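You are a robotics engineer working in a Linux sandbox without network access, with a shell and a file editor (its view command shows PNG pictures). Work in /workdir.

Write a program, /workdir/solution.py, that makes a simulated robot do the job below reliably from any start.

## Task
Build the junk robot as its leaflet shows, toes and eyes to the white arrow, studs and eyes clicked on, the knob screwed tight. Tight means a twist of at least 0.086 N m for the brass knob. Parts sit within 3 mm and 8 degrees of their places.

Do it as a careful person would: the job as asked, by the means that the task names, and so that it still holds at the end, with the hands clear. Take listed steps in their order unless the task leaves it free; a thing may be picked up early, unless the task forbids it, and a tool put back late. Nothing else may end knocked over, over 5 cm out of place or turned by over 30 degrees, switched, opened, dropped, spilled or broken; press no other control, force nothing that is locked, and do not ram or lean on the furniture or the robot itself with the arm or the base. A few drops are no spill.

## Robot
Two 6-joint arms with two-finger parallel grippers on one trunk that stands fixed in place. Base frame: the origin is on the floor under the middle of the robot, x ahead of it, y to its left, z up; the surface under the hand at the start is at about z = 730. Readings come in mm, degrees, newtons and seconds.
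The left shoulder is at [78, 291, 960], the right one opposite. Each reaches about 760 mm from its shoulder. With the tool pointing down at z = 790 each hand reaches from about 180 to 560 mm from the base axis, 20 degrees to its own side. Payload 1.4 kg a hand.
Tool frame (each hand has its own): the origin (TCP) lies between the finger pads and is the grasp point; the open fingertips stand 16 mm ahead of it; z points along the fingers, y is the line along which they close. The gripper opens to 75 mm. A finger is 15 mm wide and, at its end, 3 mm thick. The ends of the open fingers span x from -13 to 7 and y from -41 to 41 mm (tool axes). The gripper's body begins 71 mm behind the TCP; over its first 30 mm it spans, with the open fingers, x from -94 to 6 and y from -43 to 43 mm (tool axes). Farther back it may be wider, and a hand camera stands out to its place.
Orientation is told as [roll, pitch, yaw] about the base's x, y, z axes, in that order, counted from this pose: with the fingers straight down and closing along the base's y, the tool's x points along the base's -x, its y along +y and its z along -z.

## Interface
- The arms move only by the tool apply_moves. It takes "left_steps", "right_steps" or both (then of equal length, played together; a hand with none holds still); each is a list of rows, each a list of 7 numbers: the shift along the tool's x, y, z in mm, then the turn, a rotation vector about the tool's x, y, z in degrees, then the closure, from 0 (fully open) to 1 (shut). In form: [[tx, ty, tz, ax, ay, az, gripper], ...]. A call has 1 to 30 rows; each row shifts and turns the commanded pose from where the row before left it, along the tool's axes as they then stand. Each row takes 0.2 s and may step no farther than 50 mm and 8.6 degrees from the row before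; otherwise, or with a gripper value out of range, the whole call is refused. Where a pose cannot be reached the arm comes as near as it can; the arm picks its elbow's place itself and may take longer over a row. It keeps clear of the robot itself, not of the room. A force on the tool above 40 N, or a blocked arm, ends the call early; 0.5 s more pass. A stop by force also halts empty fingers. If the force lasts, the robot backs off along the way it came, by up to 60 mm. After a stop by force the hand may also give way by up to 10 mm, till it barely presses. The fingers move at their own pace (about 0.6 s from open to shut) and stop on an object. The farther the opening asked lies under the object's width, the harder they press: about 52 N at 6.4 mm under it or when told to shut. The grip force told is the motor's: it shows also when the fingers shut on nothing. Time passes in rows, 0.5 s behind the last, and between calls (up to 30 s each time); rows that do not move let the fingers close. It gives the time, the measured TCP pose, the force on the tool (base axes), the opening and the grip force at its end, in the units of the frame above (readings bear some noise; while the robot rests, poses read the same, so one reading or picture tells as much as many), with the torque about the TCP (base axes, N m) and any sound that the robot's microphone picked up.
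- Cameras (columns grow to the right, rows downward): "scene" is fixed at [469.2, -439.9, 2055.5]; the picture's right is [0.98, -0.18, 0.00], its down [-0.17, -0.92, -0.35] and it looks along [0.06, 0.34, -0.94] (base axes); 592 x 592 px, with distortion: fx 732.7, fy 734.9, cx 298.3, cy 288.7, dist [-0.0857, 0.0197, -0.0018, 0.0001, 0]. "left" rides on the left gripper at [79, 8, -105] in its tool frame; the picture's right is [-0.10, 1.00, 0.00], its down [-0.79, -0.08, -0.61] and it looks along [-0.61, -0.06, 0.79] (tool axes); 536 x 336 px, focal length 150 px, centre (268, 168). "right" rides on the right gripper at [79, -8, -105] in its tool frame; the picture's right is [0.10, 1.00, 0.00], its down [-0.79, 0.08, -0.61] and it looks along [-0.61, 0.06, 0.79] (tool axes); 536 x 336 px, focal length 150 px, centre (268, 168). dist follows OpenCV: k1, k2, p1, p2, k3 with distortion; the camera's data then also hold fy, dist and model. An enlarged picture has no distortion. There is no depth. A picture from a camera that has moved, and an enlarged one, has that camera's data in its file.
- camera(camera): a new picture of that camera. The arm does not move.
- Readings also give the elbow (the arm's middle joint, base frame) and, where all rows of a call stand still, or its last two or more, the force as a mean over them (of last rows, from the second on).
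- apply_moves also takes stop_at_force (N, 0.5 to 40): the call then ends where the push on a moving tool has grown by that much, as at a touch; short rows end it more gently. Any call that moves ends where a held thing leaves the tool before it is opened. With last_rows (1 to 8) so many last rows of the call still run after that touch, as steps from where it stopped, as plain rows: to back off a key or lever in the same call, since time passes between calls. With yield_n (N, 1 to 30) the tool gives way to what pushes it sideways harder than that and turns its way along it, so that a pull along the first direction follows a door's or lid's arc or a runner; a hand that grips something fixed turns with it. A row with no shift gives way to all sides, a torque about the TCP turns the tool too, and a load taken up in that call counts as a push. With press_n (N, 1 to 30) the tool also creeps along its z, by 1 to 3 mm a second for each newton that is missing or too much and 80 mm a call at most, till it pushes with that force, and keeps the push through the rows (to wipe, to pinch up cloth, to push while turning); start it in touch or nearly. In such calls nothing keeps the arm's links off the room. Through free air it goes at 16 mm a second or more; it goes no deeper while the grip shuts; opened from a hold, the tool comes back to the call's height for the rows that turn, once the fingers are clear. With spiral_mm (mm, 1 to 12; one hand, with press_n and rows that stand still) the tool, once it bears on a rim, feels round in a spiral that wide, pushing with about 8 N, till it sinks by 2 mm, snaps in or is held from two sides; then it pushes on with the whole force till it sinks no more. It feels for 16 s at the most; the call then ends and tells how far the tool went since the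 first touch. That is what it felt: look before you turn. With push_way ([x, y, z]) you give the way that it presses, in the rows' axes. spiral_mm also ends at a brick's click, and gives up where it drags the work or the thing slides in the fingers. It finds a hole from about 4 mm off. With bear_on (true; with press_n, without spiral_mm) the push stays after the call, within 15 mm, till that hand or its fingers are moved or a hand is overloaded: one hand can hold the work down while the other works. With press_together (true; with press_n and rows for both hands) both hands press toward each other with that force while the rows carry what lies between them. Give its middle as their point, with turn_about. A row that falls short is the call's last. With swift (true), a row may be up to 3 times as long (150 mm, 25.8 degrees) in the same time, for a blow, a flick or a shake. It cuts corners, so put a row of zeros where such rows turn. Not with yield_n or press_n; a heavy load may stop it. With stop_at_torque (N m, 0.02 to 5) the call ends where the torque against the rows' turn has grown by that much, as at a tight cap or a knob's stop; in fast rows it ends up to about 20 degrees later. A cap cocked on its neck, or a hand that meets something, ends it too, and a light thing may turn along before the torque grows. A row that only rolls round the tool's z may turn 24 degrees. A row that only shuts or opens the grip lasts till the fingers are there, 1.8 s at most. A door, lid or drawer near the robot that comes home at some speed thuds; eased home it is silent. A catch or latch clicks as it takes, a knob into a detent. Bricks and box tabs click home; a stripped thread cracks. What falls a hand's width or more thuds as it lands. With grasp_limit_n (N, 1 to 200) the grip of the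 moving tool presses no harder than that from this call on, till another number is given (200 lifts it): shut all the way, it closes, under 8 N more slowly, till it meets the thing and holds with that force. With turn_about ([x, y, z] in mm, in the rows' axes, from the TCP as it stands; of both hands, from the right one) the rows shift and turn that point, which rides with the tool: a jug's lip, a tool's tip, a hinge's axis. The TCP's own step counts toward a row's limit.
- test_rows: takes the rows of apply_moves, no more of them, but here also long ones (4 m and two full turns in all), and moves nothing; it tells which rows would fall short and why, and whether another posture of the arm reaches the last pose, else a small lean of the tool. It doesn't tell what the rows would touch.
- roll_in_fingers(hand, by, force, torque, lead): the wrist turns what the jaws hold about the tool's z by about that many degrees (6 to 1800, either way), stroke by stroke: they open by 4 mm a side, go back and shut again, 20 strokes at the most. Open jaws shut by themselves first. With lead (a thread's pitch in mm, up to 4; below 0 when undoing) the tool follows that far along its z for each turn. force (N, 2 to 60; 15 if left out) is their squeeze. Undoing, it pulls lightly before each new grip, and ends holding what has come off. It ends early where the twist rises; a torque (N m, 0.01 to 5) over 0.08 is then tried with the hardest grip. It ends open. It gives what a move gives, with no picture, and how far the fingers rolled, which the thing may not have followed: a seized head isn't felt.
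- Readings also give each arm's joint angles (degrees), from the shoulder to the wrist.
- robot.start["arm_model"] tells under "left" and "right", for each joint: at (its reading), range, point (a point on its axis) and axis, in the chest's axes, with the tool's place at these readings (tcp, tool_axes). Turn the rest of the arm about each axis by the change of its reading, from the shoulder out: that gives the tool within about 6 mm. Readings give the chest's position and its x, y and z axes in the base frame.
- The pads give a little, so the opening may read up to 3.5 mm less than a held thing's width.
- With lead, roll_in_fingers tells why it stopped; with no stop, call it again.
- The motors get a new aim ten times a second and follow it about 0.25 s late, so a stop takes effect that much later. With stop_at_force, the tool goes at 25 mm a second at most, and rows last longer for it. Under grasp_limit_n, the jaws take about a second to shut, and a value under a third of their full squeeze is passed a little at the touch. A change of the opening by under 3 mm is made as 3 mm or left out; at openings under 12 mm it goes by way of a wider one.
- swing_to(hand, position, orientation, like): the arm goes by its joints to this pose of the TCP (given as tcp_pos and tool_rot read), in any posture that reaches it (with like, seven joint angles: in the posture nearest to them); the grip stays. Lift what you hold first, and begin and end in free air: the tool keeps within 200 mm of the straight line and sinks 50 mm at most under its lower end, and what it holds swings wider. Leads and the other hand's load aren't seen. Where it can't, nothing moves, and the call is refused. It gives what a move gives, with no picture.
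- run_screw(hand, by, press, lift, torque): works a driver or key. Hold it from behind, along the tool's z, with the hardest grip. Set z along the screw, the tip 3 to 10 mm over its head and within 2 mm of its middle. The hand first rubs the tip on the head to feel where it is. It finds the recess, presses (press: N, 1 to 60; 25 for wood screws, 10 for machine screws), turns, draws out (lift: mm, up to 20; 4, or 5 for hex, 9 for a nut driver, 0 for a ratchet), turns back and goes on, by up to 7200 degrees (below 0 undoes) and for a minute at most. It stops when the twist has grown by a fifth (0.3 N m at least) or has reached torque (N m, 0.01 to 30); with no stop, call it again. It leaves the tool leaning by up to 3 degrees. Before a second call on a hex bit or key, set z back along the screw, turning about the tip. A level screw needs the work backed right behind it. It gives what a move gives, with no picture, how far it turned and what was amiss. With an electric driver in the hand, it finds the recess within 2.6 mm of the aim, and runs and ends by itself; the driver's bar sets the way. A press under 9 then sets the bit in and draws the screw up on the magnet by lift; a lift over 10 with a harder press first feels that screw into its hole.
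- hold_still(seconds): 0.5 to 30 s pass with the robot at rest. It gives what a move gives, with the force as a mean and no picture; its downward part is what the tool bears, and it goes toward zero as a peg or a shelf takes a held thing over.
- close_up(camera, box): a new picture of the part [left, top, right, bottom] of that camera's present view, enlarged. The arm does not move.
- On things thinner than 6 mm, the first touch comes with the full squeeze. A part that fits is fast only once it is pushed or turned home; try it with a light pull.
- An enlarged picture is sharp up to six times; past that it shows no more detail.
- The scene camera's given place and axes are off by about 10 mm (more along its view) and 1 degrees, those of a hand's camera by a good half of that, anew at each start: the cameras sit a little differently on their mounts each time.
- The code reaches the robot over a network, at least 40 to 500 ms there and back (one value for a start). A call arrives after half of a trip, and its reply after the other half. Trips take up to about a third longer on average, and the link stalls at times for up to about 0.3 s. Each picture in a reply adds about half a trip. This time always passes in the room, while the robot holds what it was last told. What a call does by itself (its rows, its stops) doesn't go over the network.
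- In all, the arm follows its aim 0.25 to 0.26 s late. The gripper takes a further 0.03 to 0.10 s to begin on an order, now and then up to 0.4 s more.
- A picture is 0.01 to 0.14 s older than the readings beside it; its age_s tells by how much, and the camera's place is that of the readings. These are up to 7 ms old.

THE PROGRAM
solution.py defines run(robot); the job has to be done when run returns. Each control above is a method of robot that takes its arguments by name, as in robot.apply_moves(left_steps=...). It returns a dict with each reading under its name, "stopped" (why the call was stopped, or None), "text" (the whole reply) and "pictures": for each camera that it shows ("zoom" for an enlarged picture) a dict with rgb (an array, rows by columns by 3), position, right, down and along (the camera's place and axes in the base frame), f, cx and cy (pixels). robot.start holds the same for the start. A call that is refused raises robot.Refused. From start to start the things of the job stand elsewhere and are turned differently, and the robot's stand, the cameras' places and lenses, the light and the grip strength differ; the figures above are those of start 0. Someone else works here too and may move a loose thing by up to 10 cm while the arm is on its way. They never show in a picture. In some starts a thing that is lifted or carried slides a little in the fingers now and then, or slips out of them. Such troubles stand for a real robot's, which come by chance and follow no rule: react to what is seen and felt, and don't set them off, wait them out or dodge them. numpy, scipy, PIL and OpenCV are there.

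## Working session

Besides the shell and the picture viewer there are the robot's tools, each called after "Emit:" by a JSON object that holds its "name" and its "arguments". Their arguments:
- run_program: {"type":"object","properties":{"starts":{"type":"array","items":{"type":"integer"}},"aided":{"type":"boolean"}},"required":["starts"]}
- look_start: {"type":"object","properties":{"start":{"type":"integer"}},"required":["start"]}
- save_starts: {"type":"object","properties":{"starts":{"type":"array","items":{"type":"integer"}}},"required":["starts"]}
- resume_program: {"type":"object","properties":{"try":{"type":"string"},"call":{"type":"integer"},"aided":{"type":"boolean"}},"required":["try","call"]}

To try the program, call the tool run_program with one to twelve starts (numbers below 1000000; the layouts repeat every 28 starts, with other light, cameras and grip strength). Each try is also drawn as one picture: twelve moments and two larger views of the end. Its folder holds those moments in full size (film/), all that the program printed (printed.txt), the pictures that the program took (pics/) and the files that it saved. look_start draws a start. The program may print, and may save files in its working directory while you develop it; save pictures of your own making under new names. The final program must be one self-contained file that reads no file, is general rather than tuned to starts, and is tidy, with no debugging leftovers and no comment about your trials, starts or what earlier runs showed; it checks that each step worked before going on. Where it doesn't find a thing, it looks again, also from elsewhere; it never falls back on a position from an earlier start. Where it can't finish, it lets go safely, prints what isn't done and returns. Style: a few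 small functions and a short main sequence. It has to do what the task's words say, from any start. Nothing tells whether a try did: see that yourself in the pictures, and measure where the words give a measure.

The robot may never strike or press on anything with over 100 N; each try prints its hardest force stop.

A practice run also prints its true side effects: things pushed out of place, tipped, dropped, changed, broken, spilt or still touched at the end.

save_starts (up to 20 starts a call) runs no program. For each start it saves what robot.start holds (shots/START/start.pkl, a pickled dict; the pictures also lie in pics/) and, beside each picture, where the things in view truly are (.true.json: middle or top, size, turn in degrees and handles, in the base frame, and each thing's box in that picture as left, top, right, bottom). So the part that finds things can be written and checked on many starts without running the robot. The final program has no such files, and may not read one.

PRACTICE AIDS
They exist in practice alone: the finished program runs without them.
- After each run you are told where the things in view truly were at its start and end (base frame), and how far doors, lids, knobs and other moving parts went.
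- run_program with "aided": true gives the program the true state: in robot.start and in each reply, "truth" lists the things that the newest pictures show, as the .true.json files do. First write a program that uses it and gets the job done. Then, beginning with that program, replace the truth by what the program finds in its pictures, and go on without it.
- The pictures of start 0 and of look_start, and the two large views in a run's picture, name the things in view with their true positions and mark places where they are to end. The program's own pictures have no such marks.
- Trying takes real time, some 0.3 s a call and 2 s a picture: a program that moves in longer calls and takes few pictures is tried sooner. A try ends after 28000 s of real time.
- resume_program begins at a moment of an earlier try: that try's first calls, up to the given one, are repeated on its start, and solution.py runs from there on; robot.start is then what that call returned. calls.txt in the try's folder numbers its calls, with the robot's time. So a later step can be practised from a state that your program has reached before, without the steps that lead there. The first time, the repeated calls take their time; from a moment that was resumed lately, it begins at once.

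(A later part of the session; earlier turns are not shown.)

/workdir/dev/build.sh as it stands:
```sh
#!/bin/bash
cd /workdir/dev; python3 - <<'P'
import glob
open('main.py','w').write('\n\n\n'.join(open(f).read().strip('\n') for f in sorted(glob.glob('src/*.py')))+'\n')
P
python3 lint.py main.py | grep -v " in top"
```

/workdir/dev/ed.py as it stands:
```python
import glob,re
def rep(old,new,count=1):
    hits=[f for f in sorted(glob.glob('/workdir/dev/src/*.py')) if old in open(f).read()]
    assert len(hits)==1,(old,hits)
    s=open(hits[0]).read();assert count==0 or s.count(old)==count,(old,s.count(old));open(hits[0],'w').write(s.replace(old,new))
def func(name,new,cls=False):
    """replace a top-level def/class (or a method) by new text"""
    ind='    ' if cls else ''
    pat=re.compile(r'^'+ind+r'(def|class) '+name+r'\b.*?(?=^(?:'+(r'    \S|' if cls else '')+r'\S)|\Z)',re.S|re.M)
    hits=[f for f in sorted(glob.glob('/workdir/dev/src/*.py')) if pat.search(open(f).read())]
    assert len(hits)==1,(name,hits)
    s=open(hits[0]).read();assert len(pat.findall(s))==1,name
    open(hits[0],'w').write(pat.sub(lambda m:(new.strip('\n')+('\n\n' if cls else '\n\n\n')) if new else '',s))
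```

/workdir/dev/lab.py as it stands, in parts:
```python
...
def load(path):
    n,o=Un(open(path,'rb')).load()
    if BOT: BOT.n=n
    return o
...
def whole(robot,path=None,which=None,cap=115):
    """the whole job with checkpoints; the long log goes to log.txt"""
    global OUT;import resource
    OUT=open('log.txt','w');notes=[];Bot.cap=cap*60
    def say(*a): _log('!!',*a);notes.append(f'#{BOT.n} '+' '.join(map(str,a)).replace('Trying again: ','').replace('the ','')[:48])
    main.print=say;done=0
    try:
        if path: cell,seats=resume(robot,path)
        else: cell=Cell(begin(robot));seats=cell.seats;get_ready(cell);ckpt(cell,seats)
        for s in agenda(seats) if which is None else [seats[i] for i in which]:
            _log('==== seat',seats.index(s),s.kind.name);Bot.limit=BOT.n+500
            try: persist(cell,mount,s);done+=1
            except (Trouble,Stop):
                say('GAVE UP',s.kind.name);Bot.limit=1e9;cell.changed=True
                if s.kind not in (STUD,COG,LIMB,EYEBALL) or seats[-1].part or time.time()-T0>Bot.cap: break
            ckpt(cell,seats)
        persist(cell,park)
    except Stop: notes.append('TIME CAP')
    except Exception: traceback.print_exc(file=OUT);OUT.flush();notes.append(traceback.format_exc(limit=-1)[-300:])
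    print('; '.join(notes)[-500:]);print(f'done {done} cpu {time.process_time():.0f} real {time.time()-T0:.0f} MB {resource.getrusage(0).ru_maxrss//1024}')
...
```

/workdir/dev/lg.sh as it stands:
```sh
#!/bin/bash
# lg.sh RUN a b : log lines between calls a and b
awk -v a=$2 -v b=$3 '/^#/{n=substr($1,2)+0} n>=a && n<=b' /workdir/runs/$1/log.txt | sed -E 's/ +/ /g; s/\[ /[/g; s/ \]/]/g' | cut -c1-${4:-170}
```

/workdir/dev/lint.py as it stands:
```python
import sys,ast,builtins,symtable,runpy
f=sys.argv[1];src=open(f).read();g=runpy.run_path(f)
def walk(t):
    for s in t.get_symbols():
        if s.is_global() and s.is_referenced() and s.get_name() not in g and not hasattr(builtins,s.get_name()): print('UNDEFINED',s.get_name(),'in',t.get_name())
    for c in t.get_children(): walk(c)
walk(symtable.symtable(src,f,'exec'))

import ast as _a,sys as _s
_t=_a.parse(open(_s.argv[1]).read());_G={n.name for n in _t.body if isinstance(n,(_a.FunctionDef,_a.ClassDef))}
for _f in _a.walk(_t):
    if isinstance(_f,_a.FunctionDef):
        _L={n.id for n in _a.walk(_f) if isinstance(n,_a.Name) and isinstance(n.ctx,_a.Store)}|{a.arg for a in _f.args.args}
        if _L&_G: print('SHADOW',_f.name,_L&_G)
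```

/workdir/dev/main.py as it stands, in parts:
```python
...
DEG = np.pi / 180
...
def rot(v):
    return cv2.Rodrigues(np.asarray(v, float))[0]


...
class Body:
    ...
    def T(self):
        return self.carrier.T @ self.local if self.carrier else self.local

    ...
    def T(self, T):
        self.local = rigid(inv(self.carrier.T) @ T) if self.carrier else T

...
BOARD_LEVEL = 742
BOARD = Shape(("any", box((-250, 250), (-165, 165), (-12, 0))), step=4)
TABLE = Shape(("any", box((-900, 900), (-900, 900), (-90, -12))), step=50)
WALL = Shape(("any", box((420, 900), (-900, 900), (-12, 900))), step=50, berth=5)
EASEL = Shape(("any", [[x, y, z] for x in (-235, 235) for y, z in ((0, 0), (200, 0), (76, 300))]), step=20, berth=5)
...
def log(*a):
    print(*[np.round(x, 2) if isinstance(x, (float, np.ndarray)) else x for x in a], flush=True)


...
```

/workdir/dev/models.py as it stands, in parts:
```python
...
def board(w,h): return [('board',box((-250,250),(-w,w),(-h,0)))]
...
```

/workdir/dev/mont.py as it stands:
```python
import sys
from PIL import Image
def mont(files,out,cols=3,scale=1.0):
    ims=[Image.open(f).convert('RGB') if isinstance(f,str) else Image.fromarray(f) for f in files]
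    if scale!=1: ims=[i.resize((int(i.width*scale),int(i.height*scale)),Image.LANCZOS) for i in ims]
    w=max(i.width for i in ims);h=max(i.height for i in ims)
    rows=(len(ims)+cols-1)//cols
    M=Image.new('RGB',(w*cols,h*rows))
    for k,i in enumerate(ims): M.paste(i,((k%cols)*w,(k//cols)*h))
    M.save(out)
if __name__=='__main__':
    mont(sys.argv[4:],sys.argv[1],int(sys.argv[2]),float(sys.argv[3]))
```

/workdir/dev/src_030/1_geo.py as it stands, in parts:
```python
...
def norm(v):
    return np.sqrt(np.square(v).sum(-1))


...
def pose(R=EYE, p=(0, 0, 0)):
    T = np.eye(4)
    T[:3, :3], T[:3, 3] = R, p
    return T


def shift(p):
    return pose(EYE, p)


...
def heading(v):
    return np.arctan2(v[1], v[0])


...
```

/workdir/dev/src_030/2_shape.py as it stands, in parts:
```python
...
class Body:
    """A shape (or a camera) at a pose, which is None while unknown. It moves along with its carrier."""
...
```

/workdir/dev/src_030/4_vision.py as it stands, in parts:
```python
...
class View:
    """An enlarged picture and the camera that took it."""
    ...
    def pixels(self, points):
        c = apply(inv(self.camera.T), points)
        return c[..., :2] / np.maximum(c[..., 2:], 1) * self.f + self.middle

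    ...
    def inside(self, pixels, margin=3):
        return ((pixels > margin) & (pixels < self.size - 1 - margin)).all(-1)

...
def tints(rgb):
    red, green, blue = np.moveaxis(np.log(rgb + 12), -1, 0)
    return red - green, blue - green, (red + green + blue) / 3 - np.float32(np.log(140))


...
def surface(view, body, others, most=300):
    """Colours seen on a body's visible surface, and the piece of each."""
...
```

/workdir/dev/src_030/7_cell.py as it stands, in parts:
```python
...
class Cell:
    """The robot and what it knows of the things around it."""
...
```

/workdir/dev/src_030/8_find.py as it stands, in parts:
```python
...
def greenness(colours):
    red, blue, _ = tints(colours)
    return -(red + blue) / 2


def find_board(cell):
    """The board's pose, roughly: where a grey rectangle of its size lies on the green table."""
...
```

```bash
cd /workdir/dev; cat t_plan.py | head -50; cat > t_board.py <<'P'
from dv import *
class R: pass
for k in sorted(int(p.split('/')[-1]) for p in glob.glob('/workdir/shots/*')):
    r=R();r.start=pickle.load(open(f'/workdir/shots/{k}/start.pkl','rb'))
    c=Cell(r);find_board(c);v=View(c.scene.data,c.scene)
    col=surface(v,c.board,[])[0]
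    print(k,k%28,c.board.T[:2,3],round(heading(c.board.T[:,0])/DEG),c.scene.T[:3,3],np.median(col,0),c.scene.size)
P
python3 t_board.py | sort -k2,2n
```

```text
from lab import *
class Fake:
    def __init__(s,k): s.start=pickle.load(open(f'../shots/{k}/start.pkl','rb'))
LOG=[];main.log=lambda *a:LOG.append(a)
def world(k):
  cell=Cell(Fake(k));find_board(cell);v=View(cell.scene.data,cell.scene);v.pixels=cell.scene.pixels;find_easel(cell,v)
  for t in json.load(open(glob.glob(f'../shots/{k}/**/*scene*.true.json',recursive=True)[0]))['things']:
    p=next(p for p in cell.parts if p.T is None and p.shape.name==t['name'].replace(' cotton',''));R=rot(Z*t['yaw']*DEG);c=np.array(t['centre'])
    if p.shape is not HEAD:
        l=apply(inv(cell.board.T),c);n=(abs(l[:2])-[250,165]).argmax();R=rot(np.cross(Z,cell.board.T[:3,n]*np.sign(l[n]))*t['tilt']*DEG)@R
    p.T=pose(R,c-R@p.shape.centre);settle(cell,p,c+Z*1000)
  for p in cell.parts:
    while p.T is None:
        T=cell.board.T@shift(RANDOM.uniform([-235,-150,0],[235,150,0]))
        if clearance([Body(p.shape,T)],cell.resting())>14 and T[0,3]>195: p.T=T
  for p in cell.parts: p.sure=True
  return cell

def plan(cell,first=0):
  st=cell.stand;t0=time.process_time()
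  def turn(cell,w):
    while abs(w)>.05:
        g,t=turning_grip(cell,st,w);st.T=st.T@pose(rot(Z*t));w-=t;print(f'<{g.arm.side[0]}{t/DEG:.0f}>',end='')
  def drag(cell,part,arm,T,pull):
    part.T=shift(.85*pull)@part.T;settle(cell,part,part.centre+Z*1000);print(f'({part.shape.name[-3:]} {arm.side[0]}{norm(pull):.0f})',end='')
  def lift(cell,g,part):
    g.arm.p=part;print(f'[{"" if part.shape is s.kind else part.shape.name[-3:]+" "}{g.arm.side[0]}{angle(g.local[:3,2],-Z)/DEG*np.sign(-g.local[2,0]):.0f}{"" if g.width==part.shape.grips[0][1] else "w%d"%g.width}]',end='')
  def lay_down(cell,arm,T):
    p=arm.p;up=T[2,:3];k=p.shape;p.regrips+=1
    ups=[rot(Z*(heading(up)-heading(r[2]))*k.plain)@r[2] for r in k.rests+[DOWN]*k.ends_alike+[rot(-Y*np.pi/2)]*(k is LIMB)];u=max(ups,key=lambda u:u@up)
    p.T=T@about(k.centre,unit(np.cross(up,u))*-angle(up,u));settle(cell,p,p.centre+Z*1000)
    if k.tilt(T)>.01: print('>%.0f>%.0f'%(k.tilt(T)/DEG,k.tilt(p.T)/DEG),end='')
  main.turn_stand,main.drag,main.lift,main.lay_down=turn,drag,lift,lay_down
  for s in cell.seats[first:]:
    print(s.kind.name.split()[-1],end='')
    try:
      prepare(cell,s);part=fetch(cell,s).arm.p
      if LOG[-1][1]>1.5: print('%.1f'%LOG[-1][1],end='')
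    except Trouble as e: print('FAIL',e,end='');part=cell.loose(s.kind)[0];Pk(open(f'/workdir/tmp/fail.pkl','wb')).dump((0,(cell,s)))
    part.T=s.at();part.attach(s.host);print(end=' ',flush=True)
  print('cpu %.0f'%(time.process_time()-t0))
if __name__=='__main__':
 for k in eval(sys.argv[1]):
  print('start',k,end=': ');plan(world(k))
0 0 [494.   6.] -46 [ 469.2 -439.9 2055.5] [113.36 119.37 126.48] [592 592]
28 0 [530.  -6.] -44 [ 449.6 -273.8 1741.9] [135.16 134.03 132.79] [592 592]
56 0 [506.  12.] -44 [  83.5  -72.4 1703.7] [124.21 118.03 114.07] [592 592]
1 1 [440.  78.] -46 [ 252.5   -3.4 1752.1] [117.98 115.62 109.46] [592 592]
29 1 [428.  42.] -46 [ 114.3 -212.7 2061.7] [113.75 114.59 113.63] [592 592]
57 1 [452.  72.] -46 [ 349.5 -164.4 1738.9] [130.64 130.24 126.92] [592 592]
2 2 [404.  78.] -46 [ 494.7 -183.6 1718.3] [177.8  173.97 174.29] [592 592]
30 2 [422.  84.] -46 [ 282.4 -144.4 1729.4] [110.45 112.61 112.58] [592 592]
58 2 [416.  90.] -46 [ 391.2 -137.8 1780.7] [119.55 135.92 152.94] [592 592]
3 3 [482. 108.] -46 [ 541.8 -256.6 1679.5] [130.36 128.57 123.06] [592 592]
31 3 [470. 126.] -44 [ 305.4  -94.2 1719.9] [139.68 139.42 134.28] [592 592]
59 3 [482. 102.] -46 [ 384.6 -159.5 1715.5] [131.09 127.68 126.81] [592 592]
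32 4 [404. 138.] -46 [ 452.5  -72.1 1719.9] [146.93 139.08 133.17] [592 592]
4 4 [428. 144.] -46 [ 401.6 -210.1 1679.1] [117.23 119.76 112.1 ] [592 592]
60 4 [458. 174.] -44 [ 406.8 -230.3 2041.6] [145.33 128.09 115.26] [592 592]
33 5 [440.  84.] -44 [  25.5    9.1 1474.5] [143.62 136.57 128.59] [592 592]
5 5 [428.  78.] -44 [ 454.1 -240.7 1687.3] [130.34 129.61 127.35] [592 592]
61 5 [410.  72.] -46 [ 457.2 -319.8 2029.9] [119.79 124.57 127.27] [592 592]
34 6 [506. 144.] -46 [ 442.5 -155.6 1732.3] [121.84 122.04 118.65] [592 592]
6 6 [488. 120.] -44 [ 190.5 -163.  2057.3] [143.51 139.11 128.8 ] [592 592]
35 7 [422. 102.] -46 [ 425.5 -308.6 1716.7] [145.94 152.06 154.85] [592 592]
7 7 [392.  78.] -46 [  24.3   17.3 1474.9] [108.21 102.07  95.79] [592 592]
36 8 [440. 102.] -46 [ 302.7 -296.3 1694.6] [125.44 127.13 127.28] [592 592]
8 8 [440.  90.] -46 [ 325.1 -291.8 1698.8] [135.82 139.35 138.59] [592 592]
37 9 [440. 120.] -44 [ 297.9 -250.4 2021. ] [135.03 143.39 145.83] [592 592]
9 9 [440. 108.] -44 [ 401.1 -229.  1663.2] [130.66 130.37 126.82] [592 592]
10 10 [422.  96.] -46 [ 350.9 -190.6 1763.7] [121.17 126.03 129.2 ] [592 592]
38 10 [446.  90.] -48 [ 367.1 -191.9 1736.6] [95.72 92.   87.99] [592 592]
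11 11 [398. 114.] -44 [ 316.9  -47.9 1676.5] [105.34 102.33  97.05] [592 592]
39 11 [416. 126.] -46 [  20.7   20.1 1472.4] [115.23 118.38 115.9 ] [592 592]
12 12 [452. 102.] -44 [ 355.4 -125.9 1762.2] [101.06 106.84 110.77] [592 592]
40 12 [410.  66.] -44 [ 433.4 -262.8 1720.9] [136.5  136.4  133.55] [592 592]
13 13 [428. 138.] -46 [ 449.3 -201.  1690.1] [121.84 122.5  119.75] [592 592]
41 13 [416. 150.] -46 [ 387.8 -222.6 1686.1] [125.54 125.28 122.31] [592 592]
14 14 [434.  84.] -46 [ 519.  -256.3 1684.4] [131.32 124.04 119.65] [592 592]
42 14 [440.  60.] -46 [ 311.9  -52.3 1732.6] [114.23 111.96 108.99] [592 592]
15 15 [434. 132.] -46 [ 362.8 -104.5 1724.4] [128.54 136.85 141.67] [592 592]
43 15 [440. 150.] -46 [  38.3  -37.4 2030.8] [121.91 125.81 133.63] [592 592]
100 16 [380. 132.] -44 [ 315.2 -333.6 2006.8] [104.6  108.52 109.1 ] [592 592]
16 16 [ 836. -342.] -134 [ 311.8  -66.5 1712.6] [128.78 128.99 117.11] [592 592]
44 16 [386. 114.] -46 [ 300.6 -106.7 1705.1] [92.88 94.97 89.78] [592 592]
72 16 [ 836. -264.] -136 [ 321.1  -57.9 1714.3] [166.5  163.57 151.47] [592 592]
17 17 [524. 126.] -44 [ 609.9 -198.7 1651.8] [137.51 132.52 126.35] [592 592]
45 17 [548. 108.] -46 [ 474.1 -125.8 1687.3] [150.56 145.78 142.  ] [592 592]
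18 18 [446.  60.] -46 [ 329.   -93.5 1766.2] [100.31  92.13  89.47] [592 592]
46 18 [422.  90.] -46 [ 308.4  -89.2 1761.5] [133.26 133.29 131.19] [592 592]
19 19 [446.  84.] -46 [ 244.2 -261.7 1705.4] [92.29 94.89 97.44] [592 592]
47 19 [434.  78.] -46 [ 285.3 -302.9 1694.1] [117.3  115.86 113.56] [592 592]
20 20 [428.  84.] -46 [ 144.6 -316.3 2022.6] [123.86 121.5  118.15] [592 592]
48 20 [434.  90.] -48 [ -27.7  163.7 2003.5] [139.82 147.52 152.37] [592 592]
21 21 [416.  84.] -46 [ 471.6 -223.6 1721.4] [111.46 117.71 117.13] [592 592]
49 21 [ 836. -390.] -134 [ 183.1 -168.4 2088.5] [189.33 181.35 160.4 ] [592 592]
22 22 [470. 162.] -46 [ 442.7 -121.4 1723.4] [128.11 133.17 135.74] [592 592]
50 22 [476. 168.] -46 [ 309.7  -22.3 1834.7] [144.9  142.61 145.99] [592 592]
23 23 [446.  24.] -44 [ 455.2 -278.4 1652.1] [140.68 138.35 125.  ] [592 592]
51 23 [482.  36.] -44 [ 308.8 -101.5 1679.5] [129.66 131.24 135.22] [592 592]
```

```bash
cd /workdir/dev; cat > e_.py <<'P'
from ed import *
func('find_board','''
def find_board(cell):
    """The board's pose, roughly: where a rectangle of its size is grey inside each of its edges and green outside."""
    view, step, half = View(cell.scene.data, cell.scene), 6, BOARD.pieces[0].half[:2]
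    places = np.dstack(np.meshgrid(np.arange(50, 900, step), np.arange(-450, 550, step), BOARD_LEVEL))
    colours = view.colours(cell.scene.pixels(places))
    green, lit = greenness(colours), (tints(colours)[2] > -0.9) & view.inside(cell.scene.pixels(places))
    green = green > np.percentile(green[lit], 90) - 0.065
    border = np.float32(cv2.dilate(np.uint8(green & lit), np.ones((5, 5))) & cv2.dilate(np.uint8(~green & lit), np.ones((5, 5))))
    grey, trials = np.float32(np.where(green, -1, 1) * lit * (0.05 + border)), []
    for turn in np.arange(-90, 90, 2) * DEG:
        outside = (abs(np.dstack(np.meshgrid(*[np.arange(-60, 61) * step] * 2)) @ rot(Z * turn)[:2, :2]) - half).max(2)
        _, score, _, at = cv2.minMaxLoc(cv2.filter2D(grey, -1, -np.sign(outside) * (abs(outside) < 40)))
        trials.append((score, pose(rot(Z * turn), places[at[1], at[0]])))
    T = max(trials, key=lambda t: t[0])[1]
    log("board", [(round(s), round(heading(P[:, 0]) / DEG)) for s, P in sorted(trials, key=lambda t: -t[0]) if P is T or norm(P[:3, 3] - T[:3, 3]) > 40][:2])
    T = T if T[:3, 1] @ T[:3, 3] > 0 else T @ pose(rot(Z * np.pi))
    cell.board, cell.easel = Body(BOARD, T), Body(EASEL, T @ shift([30, 185, -12]))
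    cell.fixed += [cell.board, cell.easel, Body(TABLE, T), Body(WALL, T)]
''')
P
python3 e_.py; bash build.sh; sed -i 's/,c.scene.T\[:3,3\],np.median(col,0),c.scene.size//' t_board.py; python3 t_board.py | paste - - | sed 's/board//' | awk '{print}' | cut -c1-70 | paste - - 
```

```text
 [(1280, -46), (1017, -42)]	0 0 [494.   6.] -46	 [(1132, -46), (812, 44)]	1 1 [440.  78.] -46
 [(1171, -46), (800, 46)]	2 2 [404.  78.] -46	 [(1514, -46), (701, 44)]	3 3 [482. 108.] -46
 [(1120, -46), (735, 44)]	4 4 [428. 144.] -46	 [(1170, -44), (748, 46)]	5 5 [428.  78.] -44
 [(1231, -44), (839, 46)]	6 6 [488. 120.] -44	 [(899, -48), (523, 44)]	7 7 [392.  78.] -48
 [(1092, -46), (666, 44)]	8 8 [440.  90.] -46	 [(1160, -42), (700, 44)]	9 9 [440. 108.] -42
 [(1151, -44), (757, 44)]	10 10 [422.  96.] -44	 [(907, -42), (610, 50)]	11 11 [398. 120.] -42
 [(1155, -44), (633, 44)]	12 12 [452. 102.] -44	 [(1222, -46), (635, 44)]	13 13 [428. 144.] -46
 [(1178, -46), (729, 44)]	14 14 [428.  84.] -46	 [(1289, -46), (658, 44)]	15 15 [434. 132.] -46
 [(745, 44), (735, -44)]	16 16 [ 836. -342.] -136	 [(1747, -44), (650, 48)]	17 17 [524. 126.] -44
 [(971, -46), (594, 44)]	18 18 [440.  66.] -46	 [(764, -46), (703, 46)]	19 19 [446.  90.] -46
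 [(1101, -46), (659, 44)]	20 20 [428.  84.] -46	 [(1195, -44), (730, 44)]	21 21 [416.  90.] -44
 [(1189, -44), (691, 46)]	22 22 [464. 168.] -44	 [(1232, -44), (764, 46)]	23 23 [446.  24.] -44
 [(1307, -44), (762, -50)]	28 0 [530.   0.] -44	 [(1098, -46), (730, 44)]	29 1 [428.  42.] -46
 [(986, -46), (669, 44)]	30 2 [416.  90.] -46	 [(1290, -44), (708, 46)]	31 3 [470. 126.] -44
 [(1220, -46), (757, 44)]	32 4 [404. 138.] -46	 [(1106, -44), (600, 46)]	33 5 [440.  84.] -44
 [(1440, -46), (693, 46)]	34 6 [506. 150.] -46	 [(1068, -46), (682, 44)]	35 7 [422. 102.] -46
 [(974, -46), (659, 44)]	36 8 [440. 102.] -46	 [(1140, -44), (694, 44)]	37 9 [440. 120.] -44
 [(1060, -46), (873, 44)]	38 10 [440.  90.] -46	 [(844, -46), (548, 44)]	39 11 [410. 138.] -46
 [(1245, -44), (703, -38)]	40 12 [410.  66.] -44	 [(1135, -46), (606, 44)]	41 13 [416. 150.] -46
 [(889, 44), (885, -44)]	42 14 [ 836. -384.] -136	 [(999, -46), (707, 44)]	43 15 [440. 150.] -46
 [(930, -46), (750, 44)]	44 16 [386. 114.] -46	 [(1388, -44), (659, 44)]	45 17 [542. 114.] -44
 [(928, -46), (670, 46)]	46 18 [422.  96.] -46	 [(1119, -46), (649, 46)]	47 19 [434.  78.] -46
 [(775, -46), (669, 46)]	48 20 [428.  90.] -46	 [(983, -44), (913, 46)]	49 21 [452.  90.] -44
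 [(1293, -46), (748, -56)]	50 22 [470. 174.] -46	 [(1037, -44), (612, 46)]	51 23 [482.  36.] -44
 [(952, -44), (889, -46)]	56 0 [506.  12.] -44	 [(1321, -46), (786, 44)]	57 1 [452.  72.] -46
 [(1440, -46), (750, 44)]	58 2 [416.  90.] -46	 [(1334, -46), (767, 44)]	59 3 [482. 102.] -46
 [(1005, -44), (692, 44)]	60 4 [458. 174.] -44	 [(1280, -46), (736, -38)]	61 5 [410.  72.] -46
 [(869, -44), (762, 44)]	72 16 [380. 126.] -44	 [(1041, -44), (760, 44)]	100 16 [380. 132.] -44
```

```bash
cd /workdir/dev; cat > e_.py <<'P'
from ed import *
func('find_board','''
def find_board(cell):
    """The board's pose, roughly: where, within the arms' reach, a grey rectangle of its size lies on the green table."""
    view, step = View(cell.scene.data, cell.scene), 6
    places = np.dstack(np.meshgrid(np.arange(50, 900, step), np.arange(-450, 550, step), BOARD_LEVEL))
    colours = view.colours(cell.scene.pixels(places))
    green, lit = greenness(colours), (tints(colours)[2] > -0.7) & view.inside(cell.scene.pixels(places))
    grey = np.float32(np.sign(np.percentile(green[lit], 90) - 0.065 - green) * lit)
    reach, trials = np.min([norm((places - arm.shoulder)[..., :2]) for arm in cell.arms], 0) < 620, []
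    for turn in np.arange(-90, 90, 2) * DEG:
        offsets = np.dstack(np.meshgrid(*[np.arange(-60, 61) * step] * 2)) @ rot(Z * turn)[:2, :2]
        outside = (abs(offsets) - BOARD.pieces[0].half[:2]).max(2)
        _, score, _, at = cv2.minMaxLoc(cv2.filter2D(grey, -1, -np.sign(outside) * (abs(outside) < 40)) * reach)
        trials.append((score, pose(rot(Z * turn), places[at[1], at[0]])))
    T = max(trials, key=lambda t: t[0])[1]
    log("board", [round(s) for s, P in sorted(trials, key=lambda t: -t[0]) if P is T or norm(P[:3, 3] - T[:3, 3]) > 40][:2])
    T = T if T[:3, 1] @ T[:3, 3] > 0 else T @ pose(rot(Z * np.pi))
    cell.board, cell.easel = Body(BOARD, T), Body(EASEL, T @ shift([30, 185, -12]))
    cell.fixed += [cell.board, cell.easel, Body(TABLE, T), Body(WALL, T)]
''')
P
python3 e_.py; bash build.sh; python3 t_board.py | paste - - | sed 's/board//; s/[][,]/ /g' | awk '{printf "%s:%.2f(%s,%s,%s) ",$3,$1/$2,$5,$6,$7}'
```

```text
0:1.98(494.,6.,-46) 1:1.59(440.,78.,-46) 2:1.55(404.,78.,-46) 3:2.65(482.,108.,-46) 4:1.81(428.,144.,-46) 5:1.90(428.,78.,-44) 6:2.17(488.,120.,-44) 7:1.84(392.,78.,-46) 8:1.80(440.,90.,-46) 9:2.25(440.,108.,-44) 10:1.67(422.,96.,-46) 11:1.12(398.,114.,-44) 12:2.32(452.,102.,-44) 13:2.33(428.,138.,-46) 14:2.21(434.,84.,-46) 15:2.01(434.,132.,-46) 16:1.44(416.,96.,-44) 17:2.68(524.,126.,-44) 18:1.58(446.,60.,-46) 19:1.74(446.,84.,-46) 20:1.78(428.,84.,-46) 21:2.06(416.,84.,-46) 22:1.83(470.,162.,-46) 23:1.91(446.,24.,-44) 28:1.92(530.,-6.,-44) 29:1.98(428.,42.,-46) 30:1.62(422.,84.,-46) 31:2.15(470.,126.,-44) 32:2.27(404.,138.,-46) 33:1.92(440.,84.,-44) 34:2.51(506.,144.,-46) 35:1.77(422.,102.,-46) 36:1.68(440.,102.,-46) 37:2.01(440.,120.,-44) 38:1.33(446.,90.,-48) 39:1.94(416.,126.,-46) 40:2.01(410.,66.,-44) 41:2.10(416.,150.,-46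) 42:1.72(440.,60.,-46) 43:1.65(440.,150.,-46) 44:1.57(386.,114.,-46) 45:2.34(548.,108.,-46) 46:1.37(422.,90.,-46) 47:2.03(434.,78.,-46) 48:1.58(434.,90.,-48) 49:1.68(452.,90.,-44) 50:1.98(476.,168.,-46) 51:1.94(482.,36.,-44) 56:1.13(506.,12.,-44) 57:1.96(452.,72.,-46) 58:2.10(416.,90.,-46) 59:2.52(482.,102.,-46) 60:1.89(458.,174.,-44) 61:2.19(410.,72.,-46) 72:1.49(380.,126.,-46) 100:1.68(380.,132.,-44) 
```

```bash
cd /workdir/dev; for s in 14 17 18 19 20 21 22 23; do echo "--- $s"; grep -E '!!|====' ../runs/030_start$s/log.txt | sed 's/Trying again: //; s/==== seat /S/; s/ the / /g' | awk '{ if ($2 ~ /^S/) printf "%s%s ", $2, $1; else printf "[%s] ", $0 }'; echo; done
```

```text
--- 14
S0#136 S1#195 S2#263 S3#307 S4#354 S5#401 S6#446 S7#538 S8#593 [#735 !! shoulder stud is not home] S9#749 S10#802 S11#871 [#875 !! left arm falls short] S12#984 S13#1038 S14#1086 S15#1136 S13#1203 S16#1209 S17#1247 S18#1283 S13#1464 S18#1472 S9#1472 S10#1478 S11#1483 
--- 17
S0#126 S1#170 S2#329 S3#397 S4#483 [#489 !! china bead does not lie as expected] S5#574 [#579 !! china bead does not lie as expected] S6#652 S7#981 S8#1031 [#1130 !! shoulder stud does not go onto its peg] [#1237 !! shoulder stud does not go onto its peg] [#1337 !! shoulder stud does not go onto its peg] [#1443 !! shoulder stud does not go onto its peg] [#1532 !! GAVE UP shoulder stud] S9#1532 [#1584 !! no place from which to watch] [#1615 !! no place from which to watch] [#1652 !! no place from which to watch] [#1686 !! no place from which to watch] [#1718 !! no place from which to watch] [#1751 !! no place from which to watch] [#1782 !! no place from which to watch] [#1816 !! no place from which to watch] [#1816 !! GAVE UP red cog] S10#1816 [#1929 !! stopped in row 10 (right hand): force on tool passed its limit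 at 40 N (the readings are from after stop); commanded pose is now measured one] [#1930 !! no free place for spring arm] S11#2010 S12#2067 S13#2138 S14#2232 [#2239 !! eye does not lie as expected] [#2278 !! eye is not between fingers] [#2525 !! no place from which to watch] [#2556 !! no place from which to watch] [#2587 !! no place from which to watch] S15#2680 [#2793 !! eye is out of reach] [#2807 !! eye is out of reach] [#2817 !! eye is out of reach] [#2827 !! eye is out of reach] [#2837 !! eye is out of reach] [#2847 !! eye is out of reach] [#2857 !! eye is out of reach] [#2867 !! eye is out of reach] [#2867 !! GAVE UP eye] S13#2867 S16#2884 S17#2940 S18#3011 [#3028 !! stopped in row 8 (left hand): held thing left tool; commanded pose is now measured one] [#3087 !! no brass knob is in sight] [#3087 !! GAVE UP brass knob] 
--- 18
S0#159 S1#207 S2#306 S3#354 S4#413 S5#466 S6#522 S7#640 S8#675 [#770 !! shoulder stud does not go onto its peg] S9#879 S10#930 S11#1026 S12#1082 S13#1150 S14#1190 [#1282 !! stopped in row 30 (left hand): arm was blocked (hand on something outside); commanded pose is now measured one] S15#1350 S13#1398 S16#1434 S17#1482 S18#1533 [#1833 !! GAVE UP brass knob] 
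--- 19
S0#153 S1#217 S2#266 S3#319 S4#376 S5#428 S6#479 [#560 !! shoulder stud does not lie as expected] S7#756 S8#809 [#809 !! no shoulder stud is in sight] [#868 !! no shoulder stud is in sight] [#926 !! no shoulder stud is in sight] [#980 !! shoulder stud does not lie as expected] [#1038 !! no shoulder stud is in sight] [#1094 !! no shoulder stud is in sight] [#1152 !! no shoulder stud is in sight] [#1310 !! GAVE UP shoulder stud] S9#1310 S10#1420 S11#1497 S12#1573 S13#1618 [#1625 !! spice tin does not lie as expected] [#1666 !! spice tin is not between fingers] [#1776 !! spice tin does not show on its peg] [#1943 !! no spice tin is in sight] [#2030 !! eye does not lie as expected] [#2119 !! GAVE UP spice tin] 
--- 20
S0#120 S1#169 S2#226 S3#265 S4#301 S5#346 [#353 !! china bead does not lie as expected] S6#434 [#480 !! spring arm does not lie as expected] S7#630 S8#668 [#756 !! shoulder stud does not go onto its peg] S9#820 S10#871 S11#923 S12#1008 S13#1075 S14#1125 [#1255 !! eye does not show on its peg] [#1334 !! eye does not show on its peg] [#1418 !! eye does not show on its peg] [#1498 !! eye does not show on its peg] [#1575 !! eye does not show on its peg] [#1626 !! GAVE UP eye] S15#1626 S13#1697 S16#1724 S17#1769 S18#1805 S13#2075 S18#2082 S9#2082 S10#2089 S11#2094 
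--- 21
S0#139 S1#184 S2#247 S3#299 S4#346 S5#399 S6#456 S7#546 S8#585 S9#627 S10#667 [#785 !! spring arm does not go onto its peg] S11#860 S12#941 S13#983 S14#1030 S15#1100 S13#1304 S16#1309 S17#1347 S18#1398 S13#1662 S18#1670 S9#1670 S10#1676 S11#1682 
--- 22
S0#152 [#286 !! copper shoe does not show on its peg] [#366 !! copper shoe does not show on its peg] [#454 !! copper shoe does not show on its peg] [#538 !! copper shoe does not show on its peg] [#622 !! copper shoe does not show on its peg] [#653 !! GAVE UP copper shoe] 
--- 23
S0#111 [#128 !! copper shoe cannot be seated as it is held] [#161 !! stopped in row 6 (left hand): held thing left tool; commanded pose is now measured one] S1#230 S2#310 S3#354 S4#404 S5#460 S6#496 S7#555 [#621 !! shoulder stud does not lie as expected] [#663 !! shoulder stud does not show on its peg] [#785 !! shoulder stud does not go onto its peg] [#892 !! shoulder stud does not go onto its peg] [#1016 !! shoulder stud does not go onto its peg] [#1056 !! GAVE UP shoulder stud] S8#1056 [#1118 !! right arm falls short] S9#1132 S10#1178 S11#1247 [#1283 !! spring arm does not lie as expected] S12#1348 S13#1412 S14#1489 S15#1554 [#1561 !! eye does not lie as expected] [#1725 !! eye does not show on its peg] [#1779 !! eye does not show on its peg] [#1947 !! no way to take eye] [#1984 !! eye is out of reach] [#1996 !! eye is out of reach] [#2006 !! eye is out of reach] [#2016 !! eye is out of reach] [#2016 !! GAVE UP eye] S13#2016 S16#2034 S17#2079 S18#2138 [#2348 !! GAVE UP brass knob] 
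```

```bash
cd /workdir/dev; bash lg.sh 030_start17 985 1130 120; echo; bash lg.sh 030_start18 675 879 120 | grep -v trim
```

```text
#987 sees 0.69 0.78 [-0.48 1.12 0. -0. -0. -0.13]
#989 sees 0.69 0.79 [-0.27 0.24 0. -0. -0. -0.01]
#991 trim 1 [-0.25 -0.03 -0.87]
#992 gap 13.9 15 [0.7 -0.8 0.4]
#994 hold 0.68 [-0.15 -0.04 -0.23 0.11 -0.86 -0.09]
#994 mounting 0.23 0
#1002 hold 0.68 [-0. -0.01 0.09 0.2 0.5 -0.07]
#1006 work 0.71 [0.82 3.43 12.11] [0.1 0.9 0.] [-0.3 -1. -1.1]
#1019 trim failed 13 [1.37 -0.08 -0.45]
#1021 work 0.71 [0.22 -0.28 12.02] [-0.33 1.44 0.] [-1.6 -0.3 -1.]
#1023 trim 2 [-0.09 -0.45 -0.85]
#1025 work 0.72 [1.07 1.31 12.4] [-0.17 1.13 0.] [-1.1 0.8 -1.4]
#1025 trim 0 [-0.27 -0.42 -0.58]
#1028 work 0.69 [-0.45 -0.04 -5.02] [0.1 3.08 0.] [-1.1 0.3 -1.5]
#1029 SOUND heard: snap
#1031 == ckpt clock 1948 cpu 138 real 2120
#1031 ==== seat 8 shoulder stud
#1031 best turn 1.15 -40.0
#1031 turn stand left -40.0 -40.0
#1034 sees 0.76 0.64 [-0.13 0.29 -0. -0. -0. 0.08]
#1036 sees 0.77 0.67 [0. 0.47 -0. -0. 0. 0.08]
#1038 trim 1 [0.03 0.19 -0.68]
#1039 gap 45.3 45.8 [0.5 -0.5 -0.3]
#1042 sees 0.77 0.69 [-1.88 -2.85 -0. 0. -0. 0.73]
#1043 plan 1.33
#1043 take shoulder stud left lean 45.0 [334.27 278.54 748.05]
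#1049 sees 0.7 0.64 [-0.29 -0.71 0. 0. -0. 0.92]
#1051 sees 0.66 0.57 [-0.26 -0.53 -0. 0. -0. 0.1]
#1052 trim 0 [0.01 -0.29 -0.6]
#1053 gap 13.8 15 [0.2 0.5 -0.2]
#1055 hold 0.6 [0.23 0.03 -0.42 -0.26 -0.26 -0.06]
#1055 mounting 0.5 0
#1060 hold 0.67 [-0.11 -0.02 0.21 -0.29 0.09 -0.1]
#1064 work 0.69 [-3.92 -1.66 15.14] [0.58 -0.94 -0.] [-2.3 1.4 -0.2]
#1068 trim 4 [-0.05 -0.12 -2.25]
#1070 work 0.63 [2.24 2.07 16.34] [0.09 -1.45 -0.] [-0.2 -0.7 -0.7]
#1073 trim 3 [0.2 0.18 -0.79]
#1075 work 0.66 [0.05 1.72 16.58] [-0.84 -1.75 -0.] [1.9 -0.9 -0.7]
#1076 trim 1 [0.08 -0.39 -0.47]
#1078 work 0.63 [0.16 1.7 16.53] [0.26 -1.64 -0.] [0. -0.2 -0.4]
#1082 trim 4 [-0.47 0.42 -1.43]
#1084 work 0.66 [1.13 2.25 17.06] [-1.29 -2.04 -0.] [0.5 -1.7 0.6]
#1088 trim 4 [0.46 0.05 0.91]
#1090 work 0.67 [1.37 0.51 16.41] [-0.36 -1.09 -0.] [-3.1 2.6 -1.1]
#1091 trim 1 [-0.49 0.03 -1.97]
#1093 work 0.66 [1.35 1.84 17.39] [0.1 -1.3 -0.] [-0.1 0.6 -1.]
#1093 trim 0 [-0.31 0.38 -0.59]
#1096 work 0.51 [0.84 0.3 -0.63] [1.03 3.37 0.] [-2.4 -0.2 -0.8]
#1099 work 0.62 [1.09 1.32 -0.33] [-0.32 1.99 0.] [-2.4 -0.1 -0.1]
#1102 work 0.7 [1.92 2.75 16.06] [-0.84 -0.54 -0.] [3. -2.1 0.3]
#1103 trim 1 [-0.17 0.15 0.14]
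#1105 work 0.7 [1.06 1.83 15.51] [-0.78 -0.49 -0.] [2. -1.8 -0.5]
#1105 trim 0 [-0.43 0.16 -0.6]
#1108 work 0.55 [0.63 1.31 -0.68] [-0.02 0.62 0.] [-2.7 2.2 -0.8]
#1111 work 0.71 [0.94 1.82 14.68] [-0.95 -0.64 -0.] [1.1 -1.4 -0.4]
#1112 trim 1 [-0.02 0.05 -0.3]
#1114 work 0.7 [0.75 1.44 14.51] [-0.93 -0.42 -0.] [0.5 0.1 -0.4]
#1114 trim 0 [-0.09 -0.08 -0.59]
#1117 work 0.54 [0.51 1.25 -0.57] [-0.06 0.57 0.] [-1.9 0.7 0.]
#1120 work 0.57 [0.59 0.37 -1.69] [-1.02 1.17 0.] [-2.5 1.4 -1.1]
#1123 work 0.53 [0.54 0.89 -1.84] [-0.19 0.93 0.] [-2.2 0.6 -0.9]
#1126 work 0.71 [0.73 1.13 11.58] [-1.03 0. -0.] [-0.3 0.8 -0.5]
#1126 trim 0 [-0.05 0.05 -0.57]
#1129 work 0.55 [0.54 1.9 0.25] [-1.24 0.64 -0.] [-2. 1.5 -0.9]
#1130 !! Trying again: the shoulder stud does not go onto its peg

#675 == ckpt clock 1065 cpu 111 real 1233
#675 ==== seat 8 shoulder stud
#675 best turn 0.46 0.0
#675 plan 1.22
#675 take shoulder stud right lean 45.0 [556.36 -216.53 736.05]
#679 sees 0.63 0.61 [-0.53 0.18 0. 0. -0. 0.58]
#681 sees 0.51 0.69 [-0.05 0.2 -0. 0. 0. -0.09]
#683 gap 13.7 15 [-0.5 0. 0.5]
#685 hold 0.63 [0.34 0.02 -0.86 -0.12 -0.63 0.06]
#685 mounting 0.43 0
#690 hold 0.65 [-0.19 0.07 0.35 -0.34 0.03 0.08]
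#694 work 0.67 [2.98 -0.6 9.9] [-0.95 0.64 -0.] [1.9 1.6 0.5]
#704 work 0.66 [-0.63 1.43 11.06] [-0.9 0.18 -0.] [2.6 1.6 1.1]
#707 work 0.67 [0.82 1.47 10.71] [-1.18 0.02 -0.] [0.3 0.6 1.2]
#710 work 0.68 [0. 1.38 10.86] [-1.08 0.09 -0.] [0.3 0.6 1.1]
#713 work 0.6 [0.12 -0.58 -2.02] [-1.57 1.32 -0.] [-1.5 -0.9 -0.7]
#716 work 0.62 [0.14 -0.48 -2.98] [-1.32 1.72 -0.] [-2. -0.3 -0.4]
#719 work 0.67 [0.11 2.14 10.97] [-0.72 0.05 -0.] [2.6 0.7 0.4]
#722 work 0.68 [0.14 1.37 9.9] [-1.07 0.14 -0.] [0.8 1.6 -0.3]
#725 work 0.64 [0.11 -0.35 -0.21] [-1.49 1.06 -0.] [0.5 0.7 -0.4]
#728 work 0.63 [0.2 -0.59 -0.66] [-1.56 1.23 -0.] [-0.5 0.6 -0.5]
#731 work 0.67 [0.47 0.9 11.46] [-0.83 0.14 -0.] [0.3 0.4 0.1]
#736 work 0.68 [0.14 1.57 11.96] [-0.68 -0.09 -0.] [-0.5 0.8 -0.9]
#739 work 0.62 [0.07 -0.45 -2.55] [-1.37 1.4 -0.] [-1.4 -1.1 0.1]
#742 work 0.63 [0.04 -0.46 -2.65] [-1.17 1.61 -0.] [-0.8 0.3 -0.3]
#745 work 0.66 [0.14 2.26 10.69] [-0.63 0.1 -0.] [3.6 2.2 0.1]
#752 work 0.67 [0.71 0.78 9.25] [-1.06 0.23 -0.] [1.4 0.4 0.7]
#759 work 0.66 [-1.53 1.3 10.1] [-0.41 0.14 -0.] [-0.5 -1.1 0.4]
#763 work 0.67 [0.24 0.83 9.44] [-1.04 0.19 -0.] [0.5 0.4 0.2]
#766 work 0.63 [0.24 -0.5 -2.24] [-1.58 1.2 -0.] [-0.1 -1. -0.2]
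#769 work 0.65 [0.08 -0.46 -2.44] [-1.41 1.16 -0.] [-0.4 -0.8 -0.2]
#770 !! Trying again: the shoulder stud does not go onto its peg
#777 hold 0.64 [0.13 -0.03 -0.43 0.1 -0.92 -0.2]
#778 laid [0.64 0.27 -0.19 0.59 -0.47 -0.15] [-1.1 -0.7 -0.1]
#781 sees 0.69 0.88 [-0.66 1.4 0. -0. -0. 0.23]
#793 best turn 0.57 0.0
#793 plan 1.15
#793 take shoulder stud left lean -22.5 [403.55 -50.13 748.05]
#798 sees 0.7 0.84 [0.05 0.43 -0. 0. 0. 0.52]
#800 sees 0.69 0.88 [-0.09 -1.4 0. 0. 0. 0.15]
#814 gap 13.8 15 [-2.3 3.6 -0.2]
#816 hold 0.64 [1.34 -0.4 -0.11 -0.06 1.09 -0.15]
#816 mounting 0.72 0
#824 hold 0.61 [0.25 0.02 -0.28 -0.04 0.83 -0.21]
#828 work 0.63 [1.55 -4.04 10.61] [0.31 0.28 -0.] [-0.7 -1. 0.1]
#838 work 0.62 [1.09 1.22 11.89] [0.2 -0.02 0.] [-2.3 2.4 -0.6]
#841 work 0.66 [2.1 0.2 11.41] [-0.19 0.32 -0.] [-1.7 2.2 -0.8]
#844 work 0.61 [-0.27 -0.14 -5.24] [1.03 2.2 -0.] [0.3 0.4 -0.5]
#853 sees 0.68 0.86 [-0.05 0.04 -0.26 0. -0.01 0.]
#855 sees 0.69 0.86 [-0.02 0.02 -0.05 0. -0. -0.]
#860 pressed 0 [32.83 7.08 -2.94]
#869 seat 0.7 [-0.18 -0.09 1.4] [0.09 -0.05 -0.18]
#872 sees 0.7 0.88 [-0.05 0.14 1.16 -0.01 -0.01 0.]
#874 sees 0.72 0.86 [-0.03 0.03 0.15 0. -0.01 0.]
#877 SOUND heard: snap
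#877 pressed 1 [2.29 8.13 14.12]
#879 == ckpt clock 1374 cpu 130 real 1862
#879 ==== seat 9 red cog
#879 best turn 0.68 0.0
#879 plan 0.84
#879 take red cog left lean 22.5 [262.7 101.11 748.1]
```

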